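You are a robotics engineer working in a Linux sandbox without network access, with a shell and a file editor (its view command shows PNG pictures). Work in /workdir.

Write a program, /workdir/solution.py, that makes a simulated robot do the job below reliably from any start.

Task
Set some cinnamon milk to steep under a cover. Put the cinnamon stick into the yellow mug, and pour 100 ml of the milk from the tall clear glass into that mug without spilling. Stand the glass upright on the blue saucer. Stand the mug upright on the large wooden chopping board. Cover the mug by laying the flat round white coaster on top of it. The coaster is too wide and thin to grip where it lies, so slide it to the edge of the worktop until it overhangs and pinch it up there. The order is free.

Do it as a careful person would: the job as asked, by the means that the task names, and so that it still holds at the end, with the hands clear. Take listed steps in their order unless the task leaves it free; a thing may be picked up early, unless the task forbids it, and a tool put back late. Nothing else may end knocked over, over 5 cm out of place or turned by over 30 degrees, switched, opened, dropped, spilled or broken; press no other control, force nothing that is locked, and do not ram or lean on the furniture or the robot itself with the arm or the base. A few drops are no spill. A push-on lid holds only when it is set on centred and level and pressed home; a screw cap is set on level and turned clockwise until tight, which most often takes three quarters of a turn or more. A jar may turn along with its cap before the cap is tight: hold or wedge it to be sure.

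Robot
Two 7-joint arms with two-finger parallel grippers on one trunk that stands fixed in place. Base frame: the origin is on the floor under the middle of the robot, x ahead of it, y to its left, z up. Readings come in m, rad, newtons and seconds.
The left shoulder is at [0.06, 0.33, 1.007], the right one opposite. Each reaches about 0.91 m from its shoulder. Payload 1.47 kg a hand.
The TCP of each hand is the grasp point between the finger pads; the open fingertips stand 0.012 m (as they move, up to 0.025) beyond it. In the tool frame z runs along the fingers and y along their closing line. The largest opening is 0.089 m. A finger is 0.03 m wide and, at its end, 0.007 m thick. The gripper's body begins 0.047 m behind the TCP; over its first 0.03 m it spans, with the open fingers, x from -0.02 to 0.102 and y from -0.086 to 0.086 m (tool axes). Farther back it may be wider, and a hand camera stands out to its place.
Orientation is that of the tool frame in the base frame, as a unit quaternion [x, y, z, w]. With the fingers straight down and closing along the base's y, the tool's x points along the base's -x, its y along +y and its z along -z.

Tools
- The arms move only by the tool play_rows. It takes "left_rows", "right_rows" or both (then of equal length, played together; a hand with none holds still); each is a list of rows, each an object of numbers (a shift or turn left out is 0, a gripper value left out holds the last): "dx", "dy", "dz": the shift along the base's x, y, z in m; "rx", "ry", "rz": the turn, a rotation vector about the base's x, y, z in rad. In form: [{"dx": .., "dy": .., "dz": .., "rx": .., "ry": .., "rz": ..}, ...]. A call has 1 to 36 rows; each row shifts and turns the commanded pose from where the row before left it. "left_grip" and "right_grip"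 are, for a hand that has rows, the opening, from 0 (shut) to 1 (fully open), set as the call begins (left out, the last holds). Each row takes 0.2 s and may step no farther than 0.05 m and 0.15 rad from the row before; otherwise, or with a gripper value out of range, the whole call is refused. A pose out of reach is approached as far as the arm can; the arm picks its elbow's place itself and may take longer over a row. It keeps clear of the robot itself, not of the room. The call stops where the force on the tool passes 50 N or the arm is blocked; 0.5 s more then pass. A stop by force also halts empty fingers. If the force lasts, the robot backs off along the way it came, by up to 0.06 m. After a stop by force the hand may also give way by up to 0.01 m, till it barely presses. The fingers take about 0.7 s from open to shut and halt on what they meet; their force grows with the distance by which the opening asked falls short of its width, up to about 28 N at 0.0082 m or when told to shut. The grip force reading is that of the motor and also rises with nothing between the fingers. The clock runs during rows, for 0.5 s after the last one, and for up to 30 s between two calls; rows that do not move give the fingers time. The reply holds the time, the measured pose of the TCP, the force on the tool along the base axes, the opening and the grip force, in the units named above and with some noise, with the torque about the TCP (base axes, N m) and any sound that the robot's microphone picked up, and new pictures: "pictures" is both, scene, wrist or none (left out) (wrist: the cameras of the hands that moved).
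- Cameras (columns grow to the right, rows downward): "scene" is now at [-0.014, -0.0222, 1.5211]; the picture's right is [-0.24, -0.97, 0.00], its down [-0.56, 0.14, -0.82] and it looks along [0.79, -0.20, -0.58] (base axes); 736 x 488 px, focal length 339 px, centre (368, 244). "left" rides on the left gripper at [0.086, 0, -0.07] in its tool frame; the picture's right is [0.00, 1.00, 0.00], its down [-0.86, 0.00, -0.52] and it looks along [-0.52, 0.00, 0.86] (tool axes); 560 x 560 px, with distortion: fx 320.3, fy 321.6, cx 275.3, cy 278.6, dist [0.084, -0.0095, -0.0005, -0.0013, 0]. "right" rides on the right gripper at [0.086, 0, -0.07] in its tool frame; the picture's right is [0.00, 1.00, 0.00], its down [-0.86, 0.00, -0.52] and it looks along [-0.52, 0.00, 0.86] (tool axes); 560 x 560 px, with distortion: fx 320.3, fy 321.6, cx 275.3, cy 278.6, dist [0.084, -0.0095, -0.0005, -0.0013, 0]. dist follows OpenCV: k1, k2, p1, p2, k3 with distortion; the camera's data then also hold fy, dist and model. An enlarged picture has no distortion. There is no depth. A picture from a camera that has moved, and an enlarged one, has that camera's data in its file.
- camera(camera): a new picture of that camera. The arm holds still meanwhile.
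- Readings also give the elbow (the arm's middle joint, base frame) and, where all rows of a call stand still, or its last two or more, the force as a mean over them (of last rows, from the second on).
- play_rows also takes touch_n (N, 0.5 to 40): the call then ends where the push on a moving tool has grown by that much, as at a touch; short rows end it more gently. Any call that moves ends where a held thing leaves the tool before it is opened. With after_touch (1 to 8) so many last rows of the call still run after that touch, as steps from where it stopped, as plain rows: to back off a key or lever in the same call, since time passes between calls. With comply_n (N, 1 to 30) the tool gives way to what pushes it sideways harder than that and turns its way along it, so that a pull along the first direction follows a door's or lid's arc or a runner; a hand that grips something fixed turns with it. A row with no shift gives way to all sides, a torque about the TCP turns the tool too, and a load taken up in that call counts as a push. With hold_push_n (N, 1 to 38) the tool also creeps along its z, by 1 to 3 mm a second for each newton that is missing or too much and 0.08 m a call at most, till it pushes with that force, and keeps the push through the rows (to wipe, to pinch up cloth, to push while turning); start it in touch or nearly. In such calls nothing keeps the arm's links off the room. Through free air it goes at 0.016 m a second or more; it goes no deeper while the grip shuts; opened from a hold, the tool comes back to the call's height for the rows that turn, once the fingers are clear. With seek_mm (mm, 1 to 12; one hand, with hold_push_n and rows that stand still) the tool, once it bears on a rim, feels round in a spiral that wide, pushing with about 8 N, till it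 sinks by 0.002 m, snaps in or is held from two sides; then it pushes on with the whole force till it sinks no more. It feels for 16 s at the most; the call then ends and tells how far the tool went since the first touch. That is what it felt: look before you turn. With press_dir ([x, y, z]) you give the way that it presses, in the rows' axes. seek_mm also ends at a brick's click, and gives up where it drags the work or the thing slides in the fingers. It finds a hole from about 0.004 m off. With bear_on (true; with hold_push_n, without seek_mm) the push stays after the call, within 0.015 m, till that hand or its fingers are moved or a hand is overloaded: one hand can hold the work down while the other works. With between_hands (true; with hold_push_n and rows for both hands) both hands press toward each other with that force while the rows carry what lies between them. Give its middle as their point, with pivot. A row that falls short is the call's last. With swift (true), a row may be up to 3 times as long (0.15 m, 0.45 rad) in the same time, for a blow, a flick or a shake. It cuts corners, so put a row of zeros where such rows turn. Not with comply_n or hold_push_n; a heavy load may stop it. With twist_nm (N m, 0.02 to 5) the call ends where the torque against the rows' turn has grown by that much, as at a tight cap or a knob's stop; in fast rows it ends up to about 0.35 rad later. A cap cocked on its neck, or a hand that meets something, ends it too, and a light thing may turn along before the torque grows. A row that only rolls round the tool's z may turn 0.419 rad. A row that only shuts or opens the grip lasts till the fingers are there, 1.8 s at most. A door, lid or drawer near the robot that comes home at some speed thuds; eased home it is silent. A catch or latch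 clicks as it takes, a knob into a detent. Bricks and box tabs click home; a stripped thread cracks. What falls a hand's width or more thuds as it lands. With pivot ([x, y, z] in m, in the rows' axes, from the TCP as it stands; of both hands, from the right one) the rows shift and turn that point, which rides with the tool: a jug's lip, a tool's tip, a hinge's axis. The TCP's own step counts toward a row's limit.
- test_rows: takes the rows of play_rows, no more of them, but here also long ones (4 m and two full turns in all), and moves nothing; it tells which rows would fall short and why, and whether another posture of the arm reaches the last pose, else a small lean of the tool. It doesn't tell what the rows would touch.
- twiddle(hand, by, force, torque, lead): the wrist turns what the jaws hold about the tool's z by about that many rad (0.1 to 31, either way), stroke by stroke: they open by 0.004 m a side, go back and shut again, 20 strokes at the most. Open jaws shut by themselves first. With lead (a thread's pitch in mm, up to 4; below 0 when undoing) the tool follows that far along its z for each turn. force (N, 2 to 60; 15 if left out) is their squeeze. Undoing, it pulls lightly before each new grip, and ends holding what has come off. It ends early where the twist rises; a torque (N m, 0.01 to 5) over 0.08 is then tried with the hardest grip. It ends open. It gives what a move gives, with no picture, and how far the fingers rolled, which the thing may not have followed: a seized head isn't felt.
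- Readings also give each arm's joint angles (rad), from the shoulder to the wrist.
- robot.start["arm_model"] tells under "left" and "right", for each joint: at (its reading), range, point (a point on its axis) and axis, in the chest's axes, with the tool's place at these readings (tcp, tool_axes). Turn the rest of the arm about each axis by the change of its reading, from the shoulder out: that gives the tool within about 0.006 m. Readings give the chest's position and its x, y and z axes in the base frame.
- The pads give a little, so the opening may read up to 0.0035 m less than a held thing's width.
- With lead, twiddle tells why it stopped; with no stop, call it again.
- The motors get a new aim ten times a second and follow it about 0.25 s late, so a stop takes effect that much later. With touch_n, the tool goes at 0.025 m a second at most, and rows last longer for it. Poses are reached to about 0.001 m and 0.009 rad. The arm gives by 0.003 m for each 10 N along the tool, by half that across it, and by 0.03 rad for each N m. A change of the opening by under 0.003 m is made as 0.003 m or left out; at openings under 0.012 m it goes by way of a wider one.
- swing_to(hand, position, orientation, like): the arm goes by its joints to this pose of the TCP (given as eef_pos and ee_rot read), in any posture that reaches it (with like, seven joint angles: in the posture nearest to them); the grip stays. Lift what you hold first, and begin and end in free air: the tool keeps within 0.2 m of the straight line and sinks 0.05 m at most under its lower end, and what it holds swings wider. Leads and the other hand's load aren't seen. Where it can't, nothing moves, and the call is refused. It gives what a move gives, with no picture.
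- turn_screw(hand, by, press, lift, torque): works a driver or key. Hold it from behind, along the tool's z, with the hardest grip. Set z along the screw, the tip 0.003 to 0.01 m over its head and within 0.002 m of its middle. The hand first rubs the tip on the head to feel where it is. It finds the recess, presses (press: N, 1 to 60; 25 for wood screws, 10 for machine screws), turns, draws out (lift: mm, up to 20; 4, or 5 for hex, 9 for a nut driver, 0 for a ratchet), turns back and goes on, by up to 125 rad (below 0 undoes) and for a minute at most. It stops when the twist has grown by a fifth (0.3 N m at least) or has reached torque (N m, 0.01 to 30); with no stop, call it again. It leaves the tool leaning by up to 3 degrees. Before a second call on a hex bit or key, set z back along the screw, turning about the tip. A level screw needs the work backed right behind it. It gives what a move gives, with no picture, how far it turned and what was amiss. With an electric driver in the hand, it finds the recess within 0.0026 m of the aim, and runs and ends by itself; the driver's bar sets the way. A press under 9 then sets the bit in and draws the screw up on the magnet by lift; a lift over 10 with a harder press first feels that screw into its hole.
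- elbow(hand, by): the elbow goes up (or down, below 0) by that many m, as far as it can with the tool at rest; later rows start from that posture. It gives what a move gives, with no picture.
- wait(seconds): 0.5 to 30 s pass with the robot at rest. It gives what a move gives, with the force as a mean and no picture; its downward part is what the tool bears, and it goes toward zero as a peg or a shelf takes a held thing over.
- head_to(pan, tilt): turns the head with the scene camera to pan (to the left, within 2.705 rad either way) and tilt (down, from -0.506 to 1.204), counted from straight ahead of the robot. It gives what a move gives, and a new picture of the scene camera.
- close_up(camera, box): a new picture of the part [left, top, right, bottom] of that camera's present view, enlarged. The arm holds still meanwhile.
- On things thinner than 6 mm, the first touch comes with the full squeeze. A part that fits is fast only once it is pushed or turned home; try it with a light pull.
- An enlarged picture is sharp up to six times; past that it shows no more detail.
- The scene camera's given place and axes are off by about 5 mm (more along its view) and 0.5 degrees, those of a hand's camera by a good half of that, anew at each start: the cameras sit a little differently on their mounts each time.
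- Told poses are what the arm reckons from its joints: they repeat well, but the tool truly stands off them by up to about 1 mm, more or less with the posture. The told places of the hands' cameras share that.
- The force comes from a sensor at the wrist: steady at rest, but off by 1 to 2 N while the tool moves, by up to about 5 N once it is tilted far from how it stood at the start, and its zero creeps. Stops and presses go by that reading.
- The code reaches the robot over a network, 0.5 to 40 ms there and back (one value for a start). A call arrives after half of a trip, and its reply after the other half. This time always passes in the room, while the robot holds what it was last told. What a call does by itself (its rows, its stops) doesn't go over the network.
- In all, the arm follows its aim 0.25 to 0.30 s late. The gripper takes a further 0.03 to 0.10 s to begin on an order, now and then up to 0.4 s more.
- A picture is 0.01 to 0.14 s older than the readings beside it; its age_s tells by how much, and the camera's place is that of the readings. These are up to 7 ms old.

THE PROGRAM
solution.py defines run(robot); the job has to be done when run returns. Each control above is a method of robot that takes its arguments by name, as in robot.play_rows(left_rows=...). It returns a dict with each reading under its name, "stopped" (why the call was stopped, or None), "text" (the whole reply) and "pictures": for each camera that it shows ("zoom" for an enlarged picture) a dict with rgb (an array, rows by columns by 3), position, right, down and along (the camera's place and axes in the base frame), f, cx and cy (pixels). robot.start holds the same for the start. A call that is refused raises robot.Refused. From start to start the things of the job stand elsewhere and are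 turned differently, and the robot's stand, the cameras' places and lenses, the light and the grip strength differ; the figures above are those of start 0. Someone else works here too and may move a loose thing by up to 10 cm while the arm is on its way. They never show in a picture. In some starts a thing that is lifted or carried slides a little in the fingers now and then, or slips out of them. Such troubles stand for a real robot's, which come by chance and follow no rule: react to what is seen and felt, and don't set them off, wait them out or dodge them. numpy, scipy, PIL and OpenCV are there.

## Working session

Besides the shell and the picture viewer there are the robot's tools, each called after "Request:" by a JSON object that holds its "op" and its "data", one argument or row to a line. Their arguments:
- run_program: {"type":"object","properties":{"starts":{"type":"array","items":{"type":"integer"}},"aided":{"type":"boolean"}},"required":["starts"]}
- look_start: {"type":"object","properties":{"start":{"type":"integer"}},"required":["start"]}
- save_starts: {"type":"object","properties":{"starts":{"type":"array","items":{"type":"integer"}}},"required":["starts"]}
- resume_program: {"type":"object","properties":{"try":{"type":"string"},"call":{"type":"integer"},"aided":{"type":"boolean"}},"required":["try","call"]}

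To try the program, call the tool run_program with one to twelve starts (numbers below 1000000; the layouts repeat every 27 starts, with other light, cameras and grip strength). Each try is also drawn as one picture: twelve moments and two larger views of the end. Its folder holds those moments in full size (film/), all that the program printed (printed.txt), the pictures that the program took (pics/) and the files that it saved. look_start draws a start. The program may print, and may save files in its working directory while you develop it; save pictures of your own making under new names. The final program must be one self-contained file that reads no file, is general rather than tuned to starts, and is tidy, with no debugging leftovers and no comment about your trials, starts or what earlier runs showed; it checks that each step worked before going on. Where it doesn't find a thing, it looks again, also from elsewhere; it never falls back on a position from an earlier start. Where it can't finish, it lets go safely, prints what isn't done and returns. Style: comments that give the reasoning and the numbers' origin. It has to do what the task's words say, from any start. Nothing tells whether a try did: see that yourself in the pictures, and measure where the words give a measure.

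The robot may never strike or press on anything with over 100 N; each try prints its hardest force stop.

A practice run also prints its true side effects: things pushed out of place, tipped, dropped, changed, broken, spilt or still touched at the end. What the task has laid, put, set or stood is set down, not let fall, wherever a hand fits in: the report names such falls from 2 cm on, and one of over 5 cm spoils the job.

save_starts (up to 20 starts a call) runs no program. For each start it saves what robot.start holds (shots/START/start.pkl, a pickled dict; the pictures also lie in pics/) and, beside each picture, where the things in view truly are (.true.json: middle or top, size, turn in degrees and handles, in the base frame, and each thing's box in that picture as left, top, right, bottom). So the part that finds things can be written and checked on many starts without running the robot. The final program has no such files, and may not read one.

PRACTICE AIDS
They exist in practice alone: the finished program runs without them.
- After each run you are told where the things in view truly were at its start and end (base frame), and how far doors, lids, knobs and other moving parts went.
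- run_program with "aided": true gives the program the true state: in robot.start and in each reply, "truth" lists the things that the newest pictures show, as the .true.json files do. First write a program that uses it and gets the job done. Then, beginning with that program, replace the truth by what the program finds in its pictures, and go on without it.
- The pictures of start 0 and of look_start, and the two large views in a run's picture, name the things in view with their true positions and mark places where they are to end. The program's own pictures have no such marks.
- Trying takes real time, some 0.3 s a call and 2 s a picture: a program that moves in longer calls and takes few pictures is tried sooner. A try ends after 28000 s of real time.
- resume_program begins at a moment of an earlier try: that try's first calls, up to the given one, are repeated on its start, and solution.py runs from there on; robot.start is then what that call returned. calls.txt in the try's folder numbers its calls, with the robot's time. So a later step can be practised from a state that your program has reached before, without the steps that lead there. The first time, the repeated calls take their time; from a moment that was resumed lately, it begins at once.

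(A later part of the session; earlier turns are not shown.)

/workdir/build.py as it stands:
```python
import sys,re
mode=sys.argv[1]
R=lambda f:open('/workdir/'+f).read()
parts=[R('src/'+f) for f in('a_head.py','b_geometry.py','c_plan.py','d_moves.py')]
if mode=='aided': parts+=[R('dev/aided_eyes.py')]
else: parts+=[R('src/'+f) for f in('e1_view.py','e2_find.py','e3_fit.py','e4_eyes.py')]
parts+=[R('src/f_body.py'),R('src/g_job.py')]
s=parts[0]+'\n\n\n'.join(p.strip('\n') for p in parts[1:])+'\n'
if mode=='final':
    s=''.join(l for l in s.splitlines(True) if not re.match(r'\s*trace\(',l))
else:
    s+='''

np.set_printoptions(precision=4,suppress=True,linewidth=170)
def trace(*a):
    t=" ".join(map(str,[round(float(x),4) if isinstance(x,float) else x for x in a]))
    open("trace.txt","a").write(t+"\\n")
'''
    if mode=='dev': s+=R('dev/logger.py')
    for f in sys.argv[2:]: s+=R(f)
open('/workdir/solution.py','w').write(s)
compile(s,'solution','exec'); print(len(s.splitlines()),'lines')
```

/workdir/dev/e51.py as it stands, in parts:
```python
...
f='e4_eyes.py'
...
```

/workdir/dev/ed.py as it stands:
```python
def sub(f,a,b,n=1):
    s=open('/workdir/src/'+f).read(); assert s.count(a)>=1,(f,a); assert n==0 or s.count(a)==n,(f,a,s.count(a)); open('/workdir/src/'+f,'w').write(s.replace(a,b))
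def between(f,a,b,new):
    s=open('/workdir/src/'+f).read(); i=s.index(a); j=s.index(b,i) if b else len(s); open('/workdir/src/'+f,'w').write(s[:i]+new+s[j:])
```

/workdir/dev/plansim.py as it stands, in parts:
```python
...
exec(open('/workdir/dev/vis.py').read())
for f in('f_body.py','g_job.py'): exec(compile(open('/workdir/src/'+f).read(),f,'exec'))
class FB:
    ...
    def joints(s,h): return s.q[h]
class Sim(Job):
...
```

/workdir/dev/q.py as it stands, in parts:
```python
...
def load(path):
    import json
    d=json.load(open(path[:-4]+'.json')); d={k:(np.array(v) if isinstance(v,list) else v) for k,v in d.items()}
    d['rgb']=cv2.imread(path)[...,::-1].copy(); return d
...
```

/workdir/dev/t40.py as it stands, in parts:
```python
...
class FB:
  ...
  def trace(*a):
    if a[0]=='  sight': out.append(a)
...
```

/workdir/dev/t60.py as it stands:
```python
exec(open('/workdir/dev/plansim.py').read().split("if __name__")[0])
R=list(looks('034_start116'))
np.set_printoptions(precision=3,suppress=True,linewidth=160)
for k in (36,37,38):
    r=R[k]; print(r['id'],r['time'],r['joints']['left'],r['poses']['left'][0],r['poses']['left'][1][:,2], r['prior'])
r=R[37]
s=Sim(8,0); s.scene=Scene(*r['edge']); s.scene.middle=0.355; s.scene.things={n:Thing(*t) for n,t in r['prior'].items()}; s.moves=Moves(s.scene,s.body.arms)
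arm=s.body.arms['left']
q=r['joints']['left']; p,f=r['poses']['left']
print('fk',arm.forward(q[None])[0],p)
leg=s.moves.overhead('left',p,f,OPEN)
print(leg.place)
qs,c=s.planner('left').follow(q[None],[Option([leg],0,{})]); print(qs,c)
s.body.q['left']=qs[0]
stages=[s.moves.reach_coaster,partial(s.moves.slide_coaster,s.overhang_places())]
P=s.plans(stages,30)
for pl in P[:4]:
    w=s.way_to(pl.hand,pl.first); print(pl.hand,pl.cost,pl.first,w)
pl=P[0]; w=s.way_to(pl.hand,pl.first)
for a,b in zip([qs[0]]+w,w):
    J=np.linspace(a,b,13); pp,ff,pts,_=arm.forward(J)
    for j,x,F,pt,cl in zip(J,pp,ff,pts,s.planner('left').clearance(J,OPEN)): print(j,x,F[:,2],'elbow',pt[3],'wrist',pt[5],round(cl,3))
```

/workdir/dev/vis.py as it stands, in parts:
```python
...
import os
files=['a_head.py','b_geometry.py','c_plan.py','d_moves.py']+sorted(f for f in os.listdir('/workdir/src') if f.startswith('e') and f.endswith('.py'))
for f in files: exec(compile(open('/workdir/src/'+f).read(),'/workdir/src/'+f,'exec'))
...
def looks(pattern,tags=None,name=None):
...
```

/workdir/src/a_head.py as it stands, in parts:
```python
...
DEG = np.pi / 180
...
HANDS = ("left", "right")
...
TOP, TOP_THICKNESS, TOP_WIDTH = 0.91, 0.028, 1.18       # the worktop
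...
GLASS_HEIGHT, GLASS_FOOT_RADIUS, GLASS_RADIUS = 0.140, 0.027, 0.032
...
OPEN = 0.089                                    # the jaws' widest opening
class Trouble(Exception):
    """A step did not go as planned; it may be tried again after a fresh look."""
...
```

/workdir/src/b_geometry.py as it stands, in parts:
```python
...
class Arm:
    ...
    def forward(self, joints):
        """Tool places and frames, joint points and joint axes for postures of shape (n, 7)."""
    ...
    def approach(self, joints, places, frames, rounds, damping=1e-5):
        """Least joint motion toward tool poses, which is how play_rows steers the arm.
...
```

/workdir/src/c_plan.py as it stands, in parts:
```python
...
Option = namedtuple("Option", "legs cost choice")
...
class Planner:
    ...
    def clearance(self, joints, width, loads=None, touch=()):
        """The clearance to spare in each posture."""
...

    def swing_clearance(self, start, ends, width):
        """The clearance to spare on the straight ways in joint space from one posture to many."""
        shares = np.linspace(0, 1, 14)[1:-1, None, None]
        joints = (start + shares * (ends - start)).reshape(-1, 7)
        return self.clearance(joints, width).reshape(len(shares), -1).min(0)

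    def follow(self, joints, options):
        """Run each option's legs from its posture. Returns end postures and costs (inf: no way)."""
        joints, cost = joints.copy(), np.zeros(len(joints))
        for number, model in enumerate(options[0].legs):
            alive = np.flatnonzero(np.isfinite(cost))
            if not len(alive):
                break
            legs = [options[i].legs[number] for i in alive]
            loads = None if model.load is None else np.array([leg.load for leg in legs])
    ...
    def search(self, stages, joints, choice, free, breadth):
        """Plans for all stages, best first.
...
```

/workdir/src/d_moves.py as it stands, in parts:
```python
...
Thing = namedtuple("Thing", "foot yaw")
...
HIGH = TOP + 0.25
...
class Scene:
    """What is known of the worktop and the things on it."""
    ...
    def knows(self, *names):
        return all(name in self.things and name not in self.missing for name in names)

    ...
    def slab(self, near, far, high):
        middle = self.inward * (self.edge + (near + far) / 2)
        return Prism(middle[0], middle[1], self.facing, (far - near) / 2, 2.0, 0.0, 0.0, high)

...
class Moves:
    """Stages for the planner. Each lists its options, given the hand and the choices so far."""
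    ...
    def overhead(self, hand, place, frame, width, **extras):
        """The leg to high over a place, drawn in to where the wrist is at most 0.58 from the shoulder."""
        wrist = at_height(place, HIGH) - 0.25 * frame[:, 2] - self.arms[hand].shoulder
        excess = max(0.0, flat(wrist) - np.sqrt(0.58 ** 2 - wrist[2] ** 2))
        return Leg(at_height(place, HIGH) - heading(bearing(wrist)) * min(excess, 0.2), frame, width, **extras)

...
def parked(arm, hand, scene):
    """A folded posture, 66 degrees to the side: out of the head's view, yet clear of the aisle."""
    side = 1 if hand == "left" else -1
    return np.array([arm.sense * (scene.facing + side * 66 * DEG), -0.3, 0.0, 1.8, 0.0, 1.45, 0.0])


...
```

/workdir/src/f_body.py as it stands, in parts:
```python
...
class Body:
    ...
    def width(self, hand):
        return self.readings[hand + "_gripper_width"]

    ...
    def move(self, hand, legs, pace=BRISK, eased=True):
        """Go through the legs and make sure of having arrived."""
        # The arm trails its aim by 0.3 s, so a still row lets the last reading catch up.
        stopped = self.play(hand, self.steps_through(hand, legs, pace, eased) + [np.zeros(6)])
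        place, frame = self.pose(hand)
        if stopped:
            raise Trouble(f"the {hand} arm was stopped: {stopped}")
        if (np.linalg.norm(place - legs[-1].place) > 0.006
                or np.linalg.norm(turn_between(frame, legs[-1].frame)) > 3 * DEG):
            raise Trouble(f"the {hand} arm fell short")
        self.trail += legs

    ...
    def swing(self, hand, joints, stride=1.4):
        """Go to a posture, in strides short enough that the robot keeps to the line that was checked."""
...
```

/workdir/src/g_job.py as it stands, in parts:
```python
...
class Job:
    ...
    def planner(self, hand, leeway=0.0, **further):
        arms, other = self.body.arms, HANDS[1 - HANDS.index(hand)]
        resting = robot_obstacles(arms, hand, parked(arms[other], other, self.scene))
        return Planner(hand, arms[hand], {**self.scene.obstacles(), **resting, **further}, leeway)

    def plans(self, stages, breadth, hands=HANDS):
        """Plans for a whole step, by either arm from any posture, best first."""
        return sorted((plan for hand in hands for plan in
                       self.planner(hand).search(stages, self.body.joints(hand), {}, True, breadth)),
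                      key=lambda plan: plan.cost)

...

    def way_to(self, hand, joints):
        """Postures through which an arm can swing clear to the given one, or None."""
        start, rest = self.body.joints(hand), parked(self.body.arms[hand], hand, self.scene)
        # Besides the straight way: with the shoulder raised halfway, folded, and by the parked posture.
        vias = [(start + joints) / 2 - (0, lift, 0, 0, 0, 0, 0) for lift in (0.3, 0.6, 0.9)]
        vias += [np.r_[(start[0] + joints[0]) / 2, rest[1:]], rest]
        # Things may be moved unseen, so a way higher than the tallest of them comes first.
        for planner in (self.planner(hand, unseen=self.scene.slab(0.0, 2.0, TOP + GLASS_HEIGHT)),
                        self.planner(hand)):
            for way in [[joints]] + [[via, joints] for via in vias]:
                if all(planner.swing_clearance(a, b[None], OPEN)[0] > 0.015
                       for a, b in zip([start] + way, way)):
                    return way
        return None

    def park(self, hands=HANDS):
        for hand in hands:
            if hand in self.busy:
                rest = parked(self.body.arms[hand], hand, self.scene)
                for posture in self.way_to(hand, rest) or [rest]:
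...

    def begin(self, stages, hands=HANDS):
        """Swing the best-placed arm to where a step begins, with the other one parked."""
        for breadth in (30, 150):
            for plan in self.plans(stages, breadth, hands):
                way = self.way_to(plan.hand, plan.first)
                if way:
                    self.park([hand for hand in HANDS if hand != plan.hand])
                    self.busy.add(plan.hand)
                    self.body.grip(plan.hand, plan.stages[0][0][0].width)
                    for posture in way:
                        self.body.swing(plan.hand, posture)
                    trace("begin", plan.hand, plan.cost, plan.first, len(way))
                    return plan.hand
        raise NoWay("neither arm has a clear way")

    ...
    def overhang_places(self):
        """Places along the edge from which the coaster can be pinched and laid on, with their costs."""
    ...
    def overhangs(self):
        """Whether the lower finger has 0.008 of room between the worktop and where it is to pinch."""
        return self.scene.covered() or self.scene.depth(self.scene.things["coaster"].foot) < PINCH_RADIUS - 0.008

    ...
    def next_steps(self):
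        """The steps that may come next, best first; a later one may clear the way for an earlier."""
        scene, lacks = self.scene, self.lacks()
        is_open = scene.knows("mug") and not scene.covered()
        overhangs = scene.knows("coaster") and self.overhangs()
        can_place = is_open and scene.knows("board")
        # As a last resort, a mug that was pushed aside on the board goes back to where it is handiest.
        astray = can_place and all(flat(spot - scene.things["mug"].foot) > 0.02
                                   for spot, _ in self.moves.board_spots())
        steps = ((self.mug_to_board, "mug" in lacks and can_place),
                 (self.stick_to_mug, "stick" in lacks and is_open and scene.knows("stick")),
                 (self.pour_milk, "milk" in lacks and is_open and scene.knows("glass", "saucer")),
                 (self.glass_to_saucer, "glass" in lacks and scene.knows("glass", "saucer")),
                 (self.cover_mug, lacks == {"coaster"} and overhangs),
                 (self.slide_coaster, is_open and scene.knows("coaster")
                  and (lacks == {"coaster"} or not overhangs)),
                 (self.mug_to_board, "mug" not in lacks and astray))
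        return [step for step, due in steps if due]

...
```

```bash
cd /workdir/dev; export OMP_NUM_THREADS=1; python - <<'EOF'
src=open('t60.py').read().split("P=s.plans")[0]
exec(src)
P=s.plans(stages,30)
print([(p.hand,round(p.cost,2),s.way_to(p.hand,p.first) is not None) for p in P])
rest=parked(arm,'left',s.scene); print(s.way_to('left',rest), rest, arm.low, arm.high)
J=np.linspace(qs[0],rest,15); pp,ff,pts,_=arm.forward(J)
for j,x,F,pt,cl in zip(J,pp,ff,pts,s.planner('left').clearance(J,OPEN)): print(j,x,F[:,2],'elbow',pt[3],'wrist',pt[5],round(cl,3))
EOF
```

```text
034_116:37 268.7 [-2.372  1.396  1.71   2.265 -0.353  0.682 -1.107] [0.47  0.617 1.026] [ 0.82  -0.453 -0.349] {'board': (array([ 0.716, -0.083,  0.91 ]), np.float64(0.0)), 'saucer': (array([0.548, 0.575, 0.91 ]), 0.0), 'mug': (array([ 0.616, -0.034,  0.928]), 1.4660765716752369), 'glass': (array([0.548, 0.575, 0.915]), -0.14186550886911503), 'coaster': (array([0.582, 0.249, 0.91 ]), 0.0)}
034_116:38 268.7 [-2.372  1.396  1.71   2.265 -0.353  0.682 -1.107] [0.47  0.617 1.026] [ 0.82  -0.453 -0.349] {'board': (array([ 0.716, -0.083,  0.91 ]), np.float64(0.0)), 'saucer': (array([0.548, 0.575, 0.91 ]), 0.0), 'mug': (array([ 0.616, -0.034,  0.928]), 1.4660765716752369), 'glass': (array([0.548, 0.574, 0.915]), 0.0), 'coaster': (array([0.582, 0.249, 0.91 ]), 0.0)}
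034_116:39 290.3 [-1.112 -0.302 -0.03   1.803 -0.01   1.447  0.012] [0.232 0.715 1.177] [ 0.08   0.176 -0.981] {'board': (array([ 0.716, -0.083,  0.91 ]), np.float64(0.0)), 'saucer': (array([0.548, 0.575, 0.91 ]), 0.0), 'mug': (array([ 0.616, -0.034,  0.928]), 1.4660765716752369), 'glass': (array([0.548, 0.574, 0.915]), 0.0), 'coaster': (array([0.582, 0.249, 0.91 ]), 0.0)}
fk [[0.469 0.617 1.026]] [0.47  0.617 1.026]
[0.47  0.617 1.16 ]
[[-2.327  1.275  1.957  2.075 -0.239  0.838 -0.942]] [0.008]
[('left', np.float64(1.52), False), ('left', np.float64(1.54), False), ('left', np.float64(1.55), False), ('left', np.float64(1.56), False), ('left', np.float64(1.59), False), ('left', np.float64(1.59), False), ('left', np.float64(1.6), False), ('left', np.float64(1.61), False), ('left', np.float64(1.61), False), ('left', np.float64(1.64), False), ('left', np.float64(1.69), False), ('left', np.float64(1.71), False), ('left', np.float64(1.73), False), ('left', np.float64(1.73), False), ('left', np.float64(1.76), False), ('left', np.float64(1.78), False), ('left', np.float64(1.78), False), ('left', np.float64(1.79), False), ('left', np.float64(1.8), False), ('left', np.float64(1.81), False), ('left', np.float64(1.81), False), ('left', np.float64(1.82), False), ('left', np.float64(1.82), False), ('left', np.float64(1.83), False), ('left', np.float64(1.83), False), ('left', np.float64(1.85), False), ('left', np.float64(1.86), False), ('left', np.float64(1.86), False), ('left', np.float64(1.87), False), ('left', np.float64(1.87), False), ('right', np.float64(2.04), True), ('right', np.float64(2.06), True), ('right', np.float64(2.06), True), ('right', np.float64(2.11), True), ('right', np.float64(2.12), True), ('right', np.float64(2.13), True), ('right', np.float64(2.14), True), ('right',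 np.float64(2.17), True), ('right', np.float64(2.22), True), ('right', np.float64(2.29), True), ('right', np.float64(2.3), True), ('right', np.float64(2.3), True), ('right', np.float64(2.32), True), ('right', np.float64(2.35), True), ('right', np.float64(2.38), True), ('right', np.float64(2.38), True), ('right', np.float64(2.43), True), ('right', np.float64(2.47), True), ('right', np.float64(2.47), True), ('right', np.float64(2.54), True), ('right', np.float64(2.54), True), ('right', np.float64(2.55), True), ('right', np.float64(2.55), True), ('right', np.float64(2.57), True), ('right', np.float64(2.57), True), ('right', np.float64(2.57), True), ('right', np.float64(2.59), True), ('right', np.float64(2.62), True), ('right', np.float64(2.63), True), ('right', np.float64(2.63), True)]
None [-1.152 -0.3    0.     1.8    0.     1.45   0.   ] [-3.054 -2.025 -3.054 -0.052 -3.054 -1.658 -3.054] [3.054 2.059 3.054 3.159 3.054 3.107 3.054]
[-2.327  1.275  1.957  2.075 -0.239  0.838 -0.942] [0.47  0.617 1.16 ] [ 0.82  -0.453 -0.349] elbow [-0.093  0.563  1.111] wrist [0.224 0.683 1.204] 0.106
[-2.243  1.163  1.817  2.055 -0.222  0.881 -0.875] [0.495 0.602 1.087] [ 0.715 -0.502 -0.486] elbow [-0.065  0.568  1.135] wrist [0.265 0.682 1.175] 0.034
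[-2.159  1.05   1.677  2.036 -0.205  0.925 -0.807] [0.503 0.593 1.019] [ 0.596 -0.528 -0.605] elbow [-0.036  0.568  1.157] wrist [0.296 0.68  1.147] 0.015
[-2.075  0.938  1.538  2.016 -0.188  0.969 -0.74 ] [0.497 0.59  0.961] [ 0.472 -0.53  -0.705] elbow [-0.009  0.563  1.179] wrist [0.318 0.679 1.124] -0.006
[-1.991  0.825  1.398  1.996 -0.171  1.013 -0.673] [0.481 0.596 0.915] [ 0.349 -0.51  -0.787] elbow [0.017 0.553 1.199] wrist [0.331 0.681 1.107] -0.012
[-1.907  0.713  1.258  1.977 -0.154  1.056 -0.606] [0.458 0.609 0.885] [ 0.234 -0.471 -0.851] elbow [0.04  0.539 1.218] wrist [0.337 0.684 1.1  ] -0.01
[-1.823  0.6    1.118  1.957 -0.137  1.1   -0.538] [0.432 0.629 0.87 ] [ 0.134 -0.416 -0.899] elbow [0.06  0.52  1.236] wrist [0.338 0.688 1.103] 0.011
[-1.739  0.488  0.979  1.937 -0.12   1.144 -0.471] [0.405 0.653 0.871] [ 0.051 -0.351 -0.935] elbow [0.075 0.498 1.252] wrist [0.335 0.692 1.117] 0.011
[-1.655  0.375  0.839  1.918 -0.103  1.188 -0.404] [0.38  0.677 0.888] [-0.012 -0.277 -0.961] elbow [0.087 0.473 1.267] wrist [0.328 0.695 1.141] 0.022
[-1.571  0.263  0.699  1.898 -0.085  1.231 -0.336] [0.356 0.7   0.919] [-0.053 -0.199 -0.979] elbow [0.094 0.445 1.279] wrist [0.318 0.694 1.174] 0.055
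[-1.488  0.15   0.559  1.879 -0.068  1.275 -0.269] [0.333 0.717 0.961] [-0.072 -0.119 -0.99 ] elbow [0.095 0.415 1.29 ] wrist [0.304 0.687 1.216] 0.1
[-1.404  0.038  0.419  1.859 -0.051  1.319 -0.202] [0.311 0.728 1.011] [-0.068 -0.039 -0.997] elbow [0.091 0.384 1.298] wrist [0.285 0.675 1.263] 0.14
[-1.32  -0.075  0.28   1.839 -0.034  1.363 -0.135] [0.287 0.731 1.066] [-0.041  0.038 -0.998] elbow [0.081 0.354 1.303] wrist [0.259 0.657 1.312] 0.183
[-1.236 -0.187  0.14   1.82  -0.017  1.406 -0.067] [0.261 0.726 1.123] [ 0.008  0.11  -0.994] elbow [0.066 0.324 1.305] wrist [0.225 0.632 1.36 ] 0.155
[-1.152 -0.3    0.     1.8    0.     1.45   0.   ] [0.231 0.715 1.176] [ 0.077  0.174 -0.982] elbow [0.045 0.297 1.302] wrist [0.182 0.604 1.404] 0.126
```

```bash
cd /workdir; grep -v "^  sight\|^shift" runs/034_start120/trace.txt | cut -c1-200 | grep -B14 -A6 TROUBLE; cat runs/034_start120/printed.txt; grep -h "^begin" runs/03[234]*/trace.txt | awk '{print $NF}' | sort | uniq -c; grep -h "TROUBLE" runs/03[1234]*/trace.txt | cut -c1-100 | sort | uniq -c
```

```text
PIC 38 left advance/pour_milk/deliver/convey/secure/regard/seat/hand_views t=250.4
  seat glass 0.7218 [ 0. -0.  0.] 0.0
PIC 39 left advance/pour_milk/deliver/moved/look_at/hand_views t=250.4
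stood glass [ 0.0008 -0.0004  0.0013] [0.5, 0.6, -3.2]
PIC 40 left advance/pour_milk/deliver/stand/find/look_at/hand_views t=259.7
PIC 41 left advance/pour_milk/deliver/stand/gauge/gauge/hand_views t=259.7
gauge 74.422 0.7347
STEP slide_coaster 262.5
begin left 1.2977 [-0.1447 -0.1723  0.358   1.6574  0.0604  1.6455 -0.0543] 1
PIC 42 left advance/slide_coaster/reach/look_round/hand_views t=271.8
PIC 43 left advance/slide_coaster/reach/find/look_at/hand_views t=274.9
  edge 0.4783 0.1352
press [-0.0001  0.     -0.0023] [0.6, 0.4, 0.4]
drawn None [ 0.0026  0.0018 -0.0021] [2.7, 3.2, 6.8]
TROUBLE Trouble('the left arm fell short') 287.1 
PIC 44 scene survey/survey/head_views t=293.4
PIC 45 zoom survey/survey t=293.4
PIC 46 scene survey/survey/head_views t=294.8
PIC 47 zoom survey/survey t=294.8
PIC 48 scene survey/survey/head_views t=296.2
PIC 49 zoom survey/survey t=296.2
Trouble: the left arm fell short.
Done: 96 ml of milk steep under the coaster.
    588 1
     18 2
      1 TROUBLE Trouble('the glass has slid in the fingers') 177.3 
      1 TROUBLE Trouble('the glass has slid in the fingers') 186.9 
      1 TROUBLE Trouble('the glass has slid in the fingers') 194.4 
      1 TROUBLE Trouble('the glass has slid in the fingers') 223.3 
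      1 TROUBLE Trouble('the glass has slid in the fingers') 295.4 
      1 TROUBLE Trouble('the glass has slid in the fingers') 299.7 
      1 TROUBLE Trouble('the left arm fell short') 287.1 
      1 TROUBLE Trouble('the left arm was stopped: stopped (left hand): the force on the tool passed its lim
      1 TROUBLE Trouble('the mug has slid in the fingers') 89.7 
      1 TROUBLE the glass has slid in the fingers 205.4
      1 TROUBLE the glass has slid in the fingers 244.3
```

```bash
cd /workdir; awk '$2>272 && $2<295' runs/034_start120/calls.txt; cd dev; export OMP_NUM_THREADS=1; python - <<'EOF'
exec(open('/workdir/dev/plansim.py').read().split("if __name__")[0])
R=list(looks('034_start120'))
np.set_printoptions(precision=3,suppress=True,linewidth=160)
for k in (41,42,43):
    r=R[k]; print(r['id'],r['time'],r['joints']['left'],r['poses']['left'][0],r['poses']['left'][1][:,2], r['prior'], r['T'].get('coaster'))
r=R[42]
s=Sim(120%27,0); s.scene=Scene(*r['edge']); s.scene.middle=0.355; s.scene.things={n:Thing(*t) for n,t in r['prior'].items()}; s.moves=Moves(s.scene,s.body.arms)
arm=s.body.arms['left']; s.body.q['left']=r['joints']['left']
stages=[partial(s.moves.slide_coaster,s.overhang_places())]
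P=s.planner('left').search(stages,r['joints']['left'],{'frame':r['poses']['left'][1]},False,20)
legs,ch=P[0].stages[0]
q=r['joints']['left'][None]
for l in legs:
    q,c=s.planner('left').follow(q,[Option([l],0,{})]); print(l.place,q,c)
EOF
```

```text
130 274.9 s play_rows
131 274.9 s camera
132 276.9 s play_rows
133 281.0 s play_rows
134 283.9 s play_rows
135 287.1 s play_rows
136 289.5 s swing_to
137 292.0 s swing_to
138 293.4 s head_to
139 293.4 s close_up
140 294.8 s head_to
141 294.8 s close_up
034_120:42 271.8 [-0.176 -0.176  0.386  1.662  0.066  1.642 -0.063] [0.463 0.22  1.159] [ 0.002 -0.    -1.   ] {'board': (array([0.925, 0.092, 0.91 ]), np.float64(0.767944870877505)), 'saucer': (array([0.325, 0.477, 0.91 ]), 0.0), 'mug': (array([0.82 , 0.058, 0.928]), 0.3141592653589793), 'glass': (array([0.328, 0.476, 0.915]), 0.0), 'coaster': (array([0.641, 0.171, 0.91 ]), 0.0)} Thing(foot=array([0.639, 0.168, 0.91 ]), yaw=np.float64(0.5759586531581288))
034_120:43 274.9 [-0.005  0.508  0.419  1.126 -0.197  1.548  0.108] [0.641 0.171 1.06 ] [-0.002 -0.002 -1.   ] {'board': (array([0.925, 0.092, 0.91 ]), np.float64(0.767944870877505)), 'saucer': (array([0.325, 0.477, 0.91 ]), 0.0), 'mug': (array([0.82 , 0.058, 0.928]), 0.3141592653589793), 'glass': (array([0.328, 0.476, 0.915]), 0.0), 'coaster': (array([0.641, 0.171, 0.91 ]), 0.0)} Thing(foot=array([0.639, 0.168, 0.91 ]), yaw=np.float64(0.5759586531581288))
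034_120:44 293.4 [-1.861 -0.3   -0.054  1.798 -0.024  1.454  0.023] [-0.089  0.724  1.176] [-0.071  0.174 -0.982] {'board': (array([0.925, 0.092, 0.91 ]), np.float64(0.767944870877505)), 'saucer': (array([0.325, 0.477, 0.91 ]), 0.0), 'mug': (array([0.82 , 0.058, 0.928]), 0.3141592653589793), 'glass': (array([0.328, 0.476, 0.915]), 0.0), 'coaster': (array([0.59, 0.12, 0.91]), 0.0)} Thing(foot=array([0.592, 0.124, 0.91 ]), yaw=np.float64(0.7853981633974483))
[0.641 0.171 0.957] [[-0.047  0.495  0.413  1.445 -0.2    1.246  0.124]] [0.412]
[0.641 0.171 0.942] [[-0.049  0.503  0.411  1.476 -0.205  1.207  0.127]] [0.001]
[0.587 0.117 0.942] [[ 0.     0.381  0.455  1.658 -0.178  1.145  0.238]] [0.005]
[0.587 0.117 0.972] [[ 0.     0.361  0.461  1.598 -0.165  1.223  0.23 ]] [0.002]
[0.446 0.173 1.16 ] [[-0.113 -0.179  0.43   1.657  0.077  1.649  0.054]] [0.017]
```

```bash
cd /workdir; cp solution.py dev/solution_034.py; cat > solution.py <<'EOF'
def run(robot):
    print(robot.start["text"])
EOF
```

```text
(no output)
```

Request:
{"op": "resume_program", "data": {
  "try": "034_start120",
  "call": 135
}}

```text
start 120: the program ran to its end; ended at 287 s after 0 calls; force stops 0; side effects: none; picture: runs/035_start120/film.png
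truly, at the start (base frame, m): cinnamon stick middle [0.521, 0.458, 0.915], turned 104.0 degrees; yellow mug middle [0.763, 0.338, 0.956], turned 45.0 degrees; tall glass middle [0.465, 0.608, 0.98], turned 101.0 degrees; saucer middle [0.327, 0.476, 0.919], turned -159.0 degrees; large chopping board top [0.919, 0.092, 0.928], turned 45.0 degrees; coaster middle [0.639, 0.168, 0.913], turned 33.0 degrees
truly, at the end (base frame, m): cinnamon stick middle [0.833, 0.052, 0.974], turned -149.0 degrees; yellow mug middle [0.835, 0.065, 0.974], turned 21.0 degrees; tall glass middle [0.327, 0.475, 0.986], turned 50.0 degrees; saucer middle [0.327, 0.476, 0.919], turned -159.0 degrees; large chopping board top [0.919, 0.092, 0.928], turned 45.0 degrees; coaster middle [0.592, 0.124, 0.913], turned 45.0 degrees
truly, parts that move: island top drawer slides from 0 (shut) to 430 (open) mm: 0 at the start, 0 to 0 on the way, 0 at the end; island cupboard door turns from 0 (shut) to 105 (open) degrees: 0 at the start, 0 to 0 on the way, 0 at the end
time_s: 287.1
left_eef_pos: [0.4448, 0.174, 1.1556]
left_ee_rot: [0.991, -0.135, -0.002, 0.001]
left_force: [0.3, 0.2, -0.1]
left_ft_torque: [-0.02, 0.04, -0.01]
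left_gripper_width: 0.0
left_finger_force: 20.2
left_joint angles: [-0.07, -0.183, 0.391, 1.677, 0.073, 1.637, 0.049]
left_elbow: [0.0558, 0.31, 1.304]
right_eef_pos: [0.4531, -0.4812, 1.176]
right_ee_rot: [0.979, -0.181, 0.095, 0.019]
right_force: [0.2, 0.3, -0.7]
right_ft_torque: [-0.05, 0.02, 0.0]
right_gripper_width: 0.0888
right_finger_force: 0.1
right_joint angles: [-0.363, -0.302, -0.002, 1.803, -0.003, 1.447, 0.0]
right_elbow: [0.0251, -0.3169, 1.3021]
left joints allow a turn about the tool's z of: [3.142, -3.84]
chest position: [-0.0, 0.0002, 1.007]
chest axes: [[1.0, 0.0, 0.0], [0.0, 1.0, 0.0], [0.0, 0.0, 1.0]]
head pan, tilt: [0.658, 0.723]
```

```bash
cd /workdir/dev; export OMP_NUM_THREADS=1; cat ed.py; cat > e61.py <<'EOF'
from ed import *
between('c_plan.py','    def swing_clearance(self','    def follow(self','''    def swings_clear(self, starts, ends):
        """Which straight ways in joint space keep 0.015 of clearance, or gain it out of a tighter end."""
        # A step of 0.06 rad moves the hand by 0.05 at most, which is less than any thing's width.
        postures = np.linspace(starts, ends, int(np.abs(ends - starts).max() / 0.06) + 2)
        spare = self.clearance(postures.reshape(-1, 7), OPEN).reshape(len(postures), -1)
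        gained = [spare[end] + 0.05 * np.abs(postures - postures[end]).max(2) for end in (0, -1)]
        return np.all(spare > np.minimum(0.015, np.minimum(*gained)) - 0.001, axis=0)

    def swing_way(self, start, end):
        """Postures through which the arm swings clear: straight, else by the shortest detour, or None."""
        if self.swings_clear(start[None], end[None])[0]:
            return [end]
        # In a detour each joint is at its own share of the way, and up to 0.5 rad astray.
        shares, strays = np.random.default_rng(0).uniform(0, 1, (2, 400, 7))
        vias = np.clip(start + shares * (end - start) + strays - 0.5, self.arm.low + 0.2, self.arm.high - 0.2)
        vias = vias[self.clearance(vias, OPEN) > 2 * self.ROOMY]
        vias = vias[np.argsort(np.linalg.norm(vias - start, axis=1) + np.linalg.norm(vias - end, axis=1))]
        for first in range(0, len(vias), 20):
            some = vias[first:first + 20]
            clear = self.swings_clear(start, some) & self.swings_clear(some, end)
            if clear.any():
                return [some[clear][0], end]
        return None

''')
between('g_job.py','    def way_to(self','    def begin(self','''    def way_to(self, hand, joints):
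        """Postures through which an arm can swing clear to the given one, or None."""
        start, plain = self.body.joints(hand), self.planner(hand)
        # Things may be moved unseen, so a way higher than the tallest of them comes first.
        high = self.planner(hand, unseen=self.scene.slab(0.0, 2.0, TOP + GLASS_HEIGHT))
        ends_high = high.clearance(np.array([start, joints]), OPEN).min() > 0
        return ends_high and high.swing_way(start, joints) or plain.swing_way(start, joints)

    def park(self, hands=HANDS):
        for hand in hands:
            if hand in self.busy:
                way = self.way_to(hand, parked(self.body.arms[hand], hand, self.scene))
                if not way:
                    raise Trouble(f"the {hand} arm has no clear way back")
                for posture in way:
                    self.body.swing(hand, posture)
                self.busy.discard(hand)

''')
sub('f_body.py','legs[-1].place) > 0.006','legs[-1].place) > 0.01')
EOF
PYTHONPATH=. python e61.py; cat > t61.py <<'EOF'
# ways between logged postures and rest / begin postures
exec(open('/workdir/dev/plansim.py').read().split("if __name__")[0])
np.set_printoptions(precision=2,suppress=True,linewidth=160)
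import re,collections
cnt=collections.Counter(); T=[]
for d in sorted(glob.glob('/workdir/runs/'+sys.argv[1])):
    st=int(d.split('start')[1]); s=Sim(st%27,0)
    goals=[(m[0],np.array(m[1].split(),float)) for m in re.findall(r'^begin (\w+) \S+ \[(.*?)\]',open(d+'/trace.txt').read(),re.M)]
    for r in looks(d.split('/')[-1]):
        if 'prior' not in r or r['cam'] not in HANDS or r.get('name'): continue
        if not ('stand' in r['stack'] or 'look_round' in r['stack']) or 'gauge' in r['stack']: continue
        h=r['cam']; s.scene=Scene(*r['edge']); s.scene.things={n:Thing(*t) for n,t in r['prior'].items()}; s.moves=Moves(s.scene,s.body.arms)
        q=r['joints'][h]; p,f=r['poses'][h]; arm=s.body.arms[h]
        if p[2]<HIGH-0.02:
            leg=s.moves.overhead(h,p,f,OPEN)
            for k in np.linspace(0,1,8)[1:]: q=arm.approach(q[None],(p+k*(leg.place-p))[None],f[None],3)[0][0]
        s.body.q[h]=q
        for kind,g in [('rest',parked(arm,h,s.scene))]+[('goal',g) for hh,g in goals if hh==h][-4:]:
            t=time.time(); w=s.way_to(h,g); T.append(time.time()-t)
            high=s.planner(h,unseen=s.scene.slab(0,2,TOP+GLASS_HEIGHT))
            ok=w and all(high.swings_clear(a[None],b[None])[0] for a,b in zip([q]+w,w))
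            cnt[kind,len(w) if w else 0,bool(ok)]+=1
            if not w: print(r['id'],kind,q,g,s.planner(h).clearance(np.array([q,g]),OPEN))
print(sorted(cnt.items()),np.percentile(T,[50,90,99,100]))
EOF
python t61.py '034_*' & python t61.py '033_*'; wait
```

```text
def sub(f,a,b,n=1):
    s=open('/workdir/src/'+f).read(); assert s.count(a)>=1,(f,a); assert n==0 or s.count(a)==n,(f,a,s.count(a)); open('/workdir/src/'+f,'w').write(s.replace(a,b))
def between(f,a,b,new):
    s=open('/workdir/src/'+f).read(); i=s.index(a); j=s.index(b,i) if b else len(s); open('/workdir/src/'+f,'w').write(s[:i]+new+s[j:])
[(('goal', 1, False), 1), (('goal', 1, True), 911), (('goal', 2, True), 110), (('rest', 1, True), 251), (('rest', 2, True), 6)] [0.   0.   0.04 0.11]
[(('goal', 1, True), 1020), (('goal', 2, True), 125), (('rest', 1, True), 276), (('rest', 2, True), 11)] [0.   0.   0.04 0.05]
```

```bash
cd /workdir/dev; export OMP_NUM_THREADS=1; cat > e62.py <<'EOF'
from ed import *
sub('g_job.py','''        overhangs = scene.knows("coaster") and self.overhangs()
''','''        overhangs, filled = scene.knows("coaster") and self.overhangs(), lacks - {"glass"} == {"coaster"}
''')
sub('g_job.py','''(self.cover_mug, lacks == {"coaster"} and overhangs),
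                 (self.slide_coaster, is_open and scene.knows("coaster")
                  and (lacks == {"coaster"} or not overhangs)),''','''(self.cover_mug, filled and overhangs),
                 (self.slide_coaster, is_open and scene.knows("coaster") and (filled or not overhangs)),''')
EOF
PYTHONPATH=. python e62.py; python - <<'EOF'
exec(open('/workdir/dev/plansim.py').read().split("if __name__")[0])
np.set_printoptions(precision=2,suppress=True,linewidth=160)
for d in sorted(glob.glob('/workdir/shots/*'),key=lambda d:int(d.split('/')[-1])):
    n=int(d.split('/')[-1]); st=pickle.load(open(d+'/start.pkl','rb')); s=Sim(n%27,0); s.scene.things={}
    out=[]
    for h in HANDS:
        q=np.array(st[h+'_joint angles']); s.body.q[h]=q; rest=parked(s.body.arms[h],h,s.scene); w=s.way_to(h,rest)
        out.append((len(w) if w else 0, np.round(st[h+'_eef_pos'],2).tolist(), round(float(s.planner(h).clearance(q[None],OPEN)[0]),3)))
    print(n,round(s.scene.facing/DEG),out)
EOF
cd ..; python build.py dev
```

```text
0 0 [(1, [0.52, 0.05, 1.21], 0.185), (1, [0.28, -0.28, 1.29], 0.21)]
1 0 [(1, [0.27, 0.28, 1.3], 0.187), (1, [0.32, -0.04, 1.21], 0.093)]
2 0 [(1, [0.33, 0.21, 1.25], 0.174), (1, [0.32, -0.03, 1.24], 0.093)]
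3 0 [(1, [0.23, 0.22, 1.34], 0.128), (1, [0.32, 0.01, 1.21], 0.084)]
4 0 [(1, [0.31, 0.24, 1.27], 0.187), (1, [0.32, -0.02, 1.21], 0.09)]
5 45 [(1, [0.26, 0.29, 1.29], 0.203), (1, [0.32, 0.04, 1.21], 0.077)]
6 -45 [(1, [0.32, -0.03, 1.21], 0.08), (1, [0.26, -0.3, 1.3], 0.203)]
7 0 [(1, [0.28, 0.27, 1.26], 0.203), (1, [0.32, -0.02, 1.27], 0.092)]
8 0 [(1, [0.26, 0.3, 1.29], 0.199), (1, [0.34, -0.42, 1.21], 0.188)]
9 0 [(1, [0.3, 0.26, 1.26], 0.184), (1, [0.32, -0.03, 1.21], 0.091)]
10 45 [(1, [0.27, 0.28, 1.26], 0.184), (1, [0.32, 0.04, 1.21], 0.077)]
11 0 [(1, [0.28, 0.27, 1.29], 0.187), (1, [0.32, 0.01, 1.21], 0.084)]
12 45 [(1, [0.27, 0.29, 1.26], 0.2), (1, [0.32, 0.05, 1.21], 0.076)]
13 0 [(1, [0.25, 0.2, 1.33], 0.116), (1, [0.32, -0.04, 1.27], 0.096)]
14 0 [(1, [0.21, 0.24, 1.32], 0.129), (1, [0.32, 0.01, 1.21], 0.083)]
15 0 [(1, [0.28, 0.28, 1.3], 0.206), (1, [0.32, -0.0, 1.23], 0.087)]
16 0 [(1, [0.26, 0.29, 1.29], 0.193), (1, [0.32, 0.01, 1.24], 0.084)]
17 45 [(1, [0.39, 0.51, 1.24], 0.144), (1, [0.39, 0.06, 1.21], 0.095)]
18 0 [(1, [0.39, 0.05, 1.28], 0.128), (1, [0.27, -0.29, 1.23], 0.195)]
19 0 [(1, [0.25, 0.3, 1.31], 0.197), (1, [0.32, 0.03, 1.21], 0.078)]
20 0 [(1, [0.29, 0.27, 1.26], 0.194), (1, [0.32, -0.03, 1.27], 0.093)]
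21 0 [(1, [0.46, 0.05, 1.26], 0.155), (1, [0.36, -0.36, 1.24], 0.055)]
22 0 [(1, [0.26, 0.29, 1.28], 0.198), (1, [0.32, 0.03, 1.21], 0.08)]
23 0 [(1, [0.32, 0.01, 1.25], 0.088), (1, [0.31, -0.24, 1.25], 0.187)]
24 0 [(1, [0.23, 0.22, 1.34], 0.124), (1, [0.32, -0.03, 1.21], 0.091)]
25 0 [(1, [0.27, 0.29, 1.3], 0.198), (1, [0.32, -0.03, 1.21], 0.092)]
26 45 [(1, [0.26, 0.29, 1.28], 0.202), (1, [0.32, 0.0, 1.23], 0.086)]
27 0 [(1, [0.46, 0.04, 1.25], 0.154), (1, [0.25, -0.21, 1.32], 0.12)]
28 0 [(1, [0.23, 0.22, 1.31], 0.127), (1, [0.32, -0.02, 1.26], 0.091)]
29 0 [(1, [0.3, 0.25, 1.25], 0.18), (1, [0.32, -0.04, 1.29], 0.097)]
2380 lines
```

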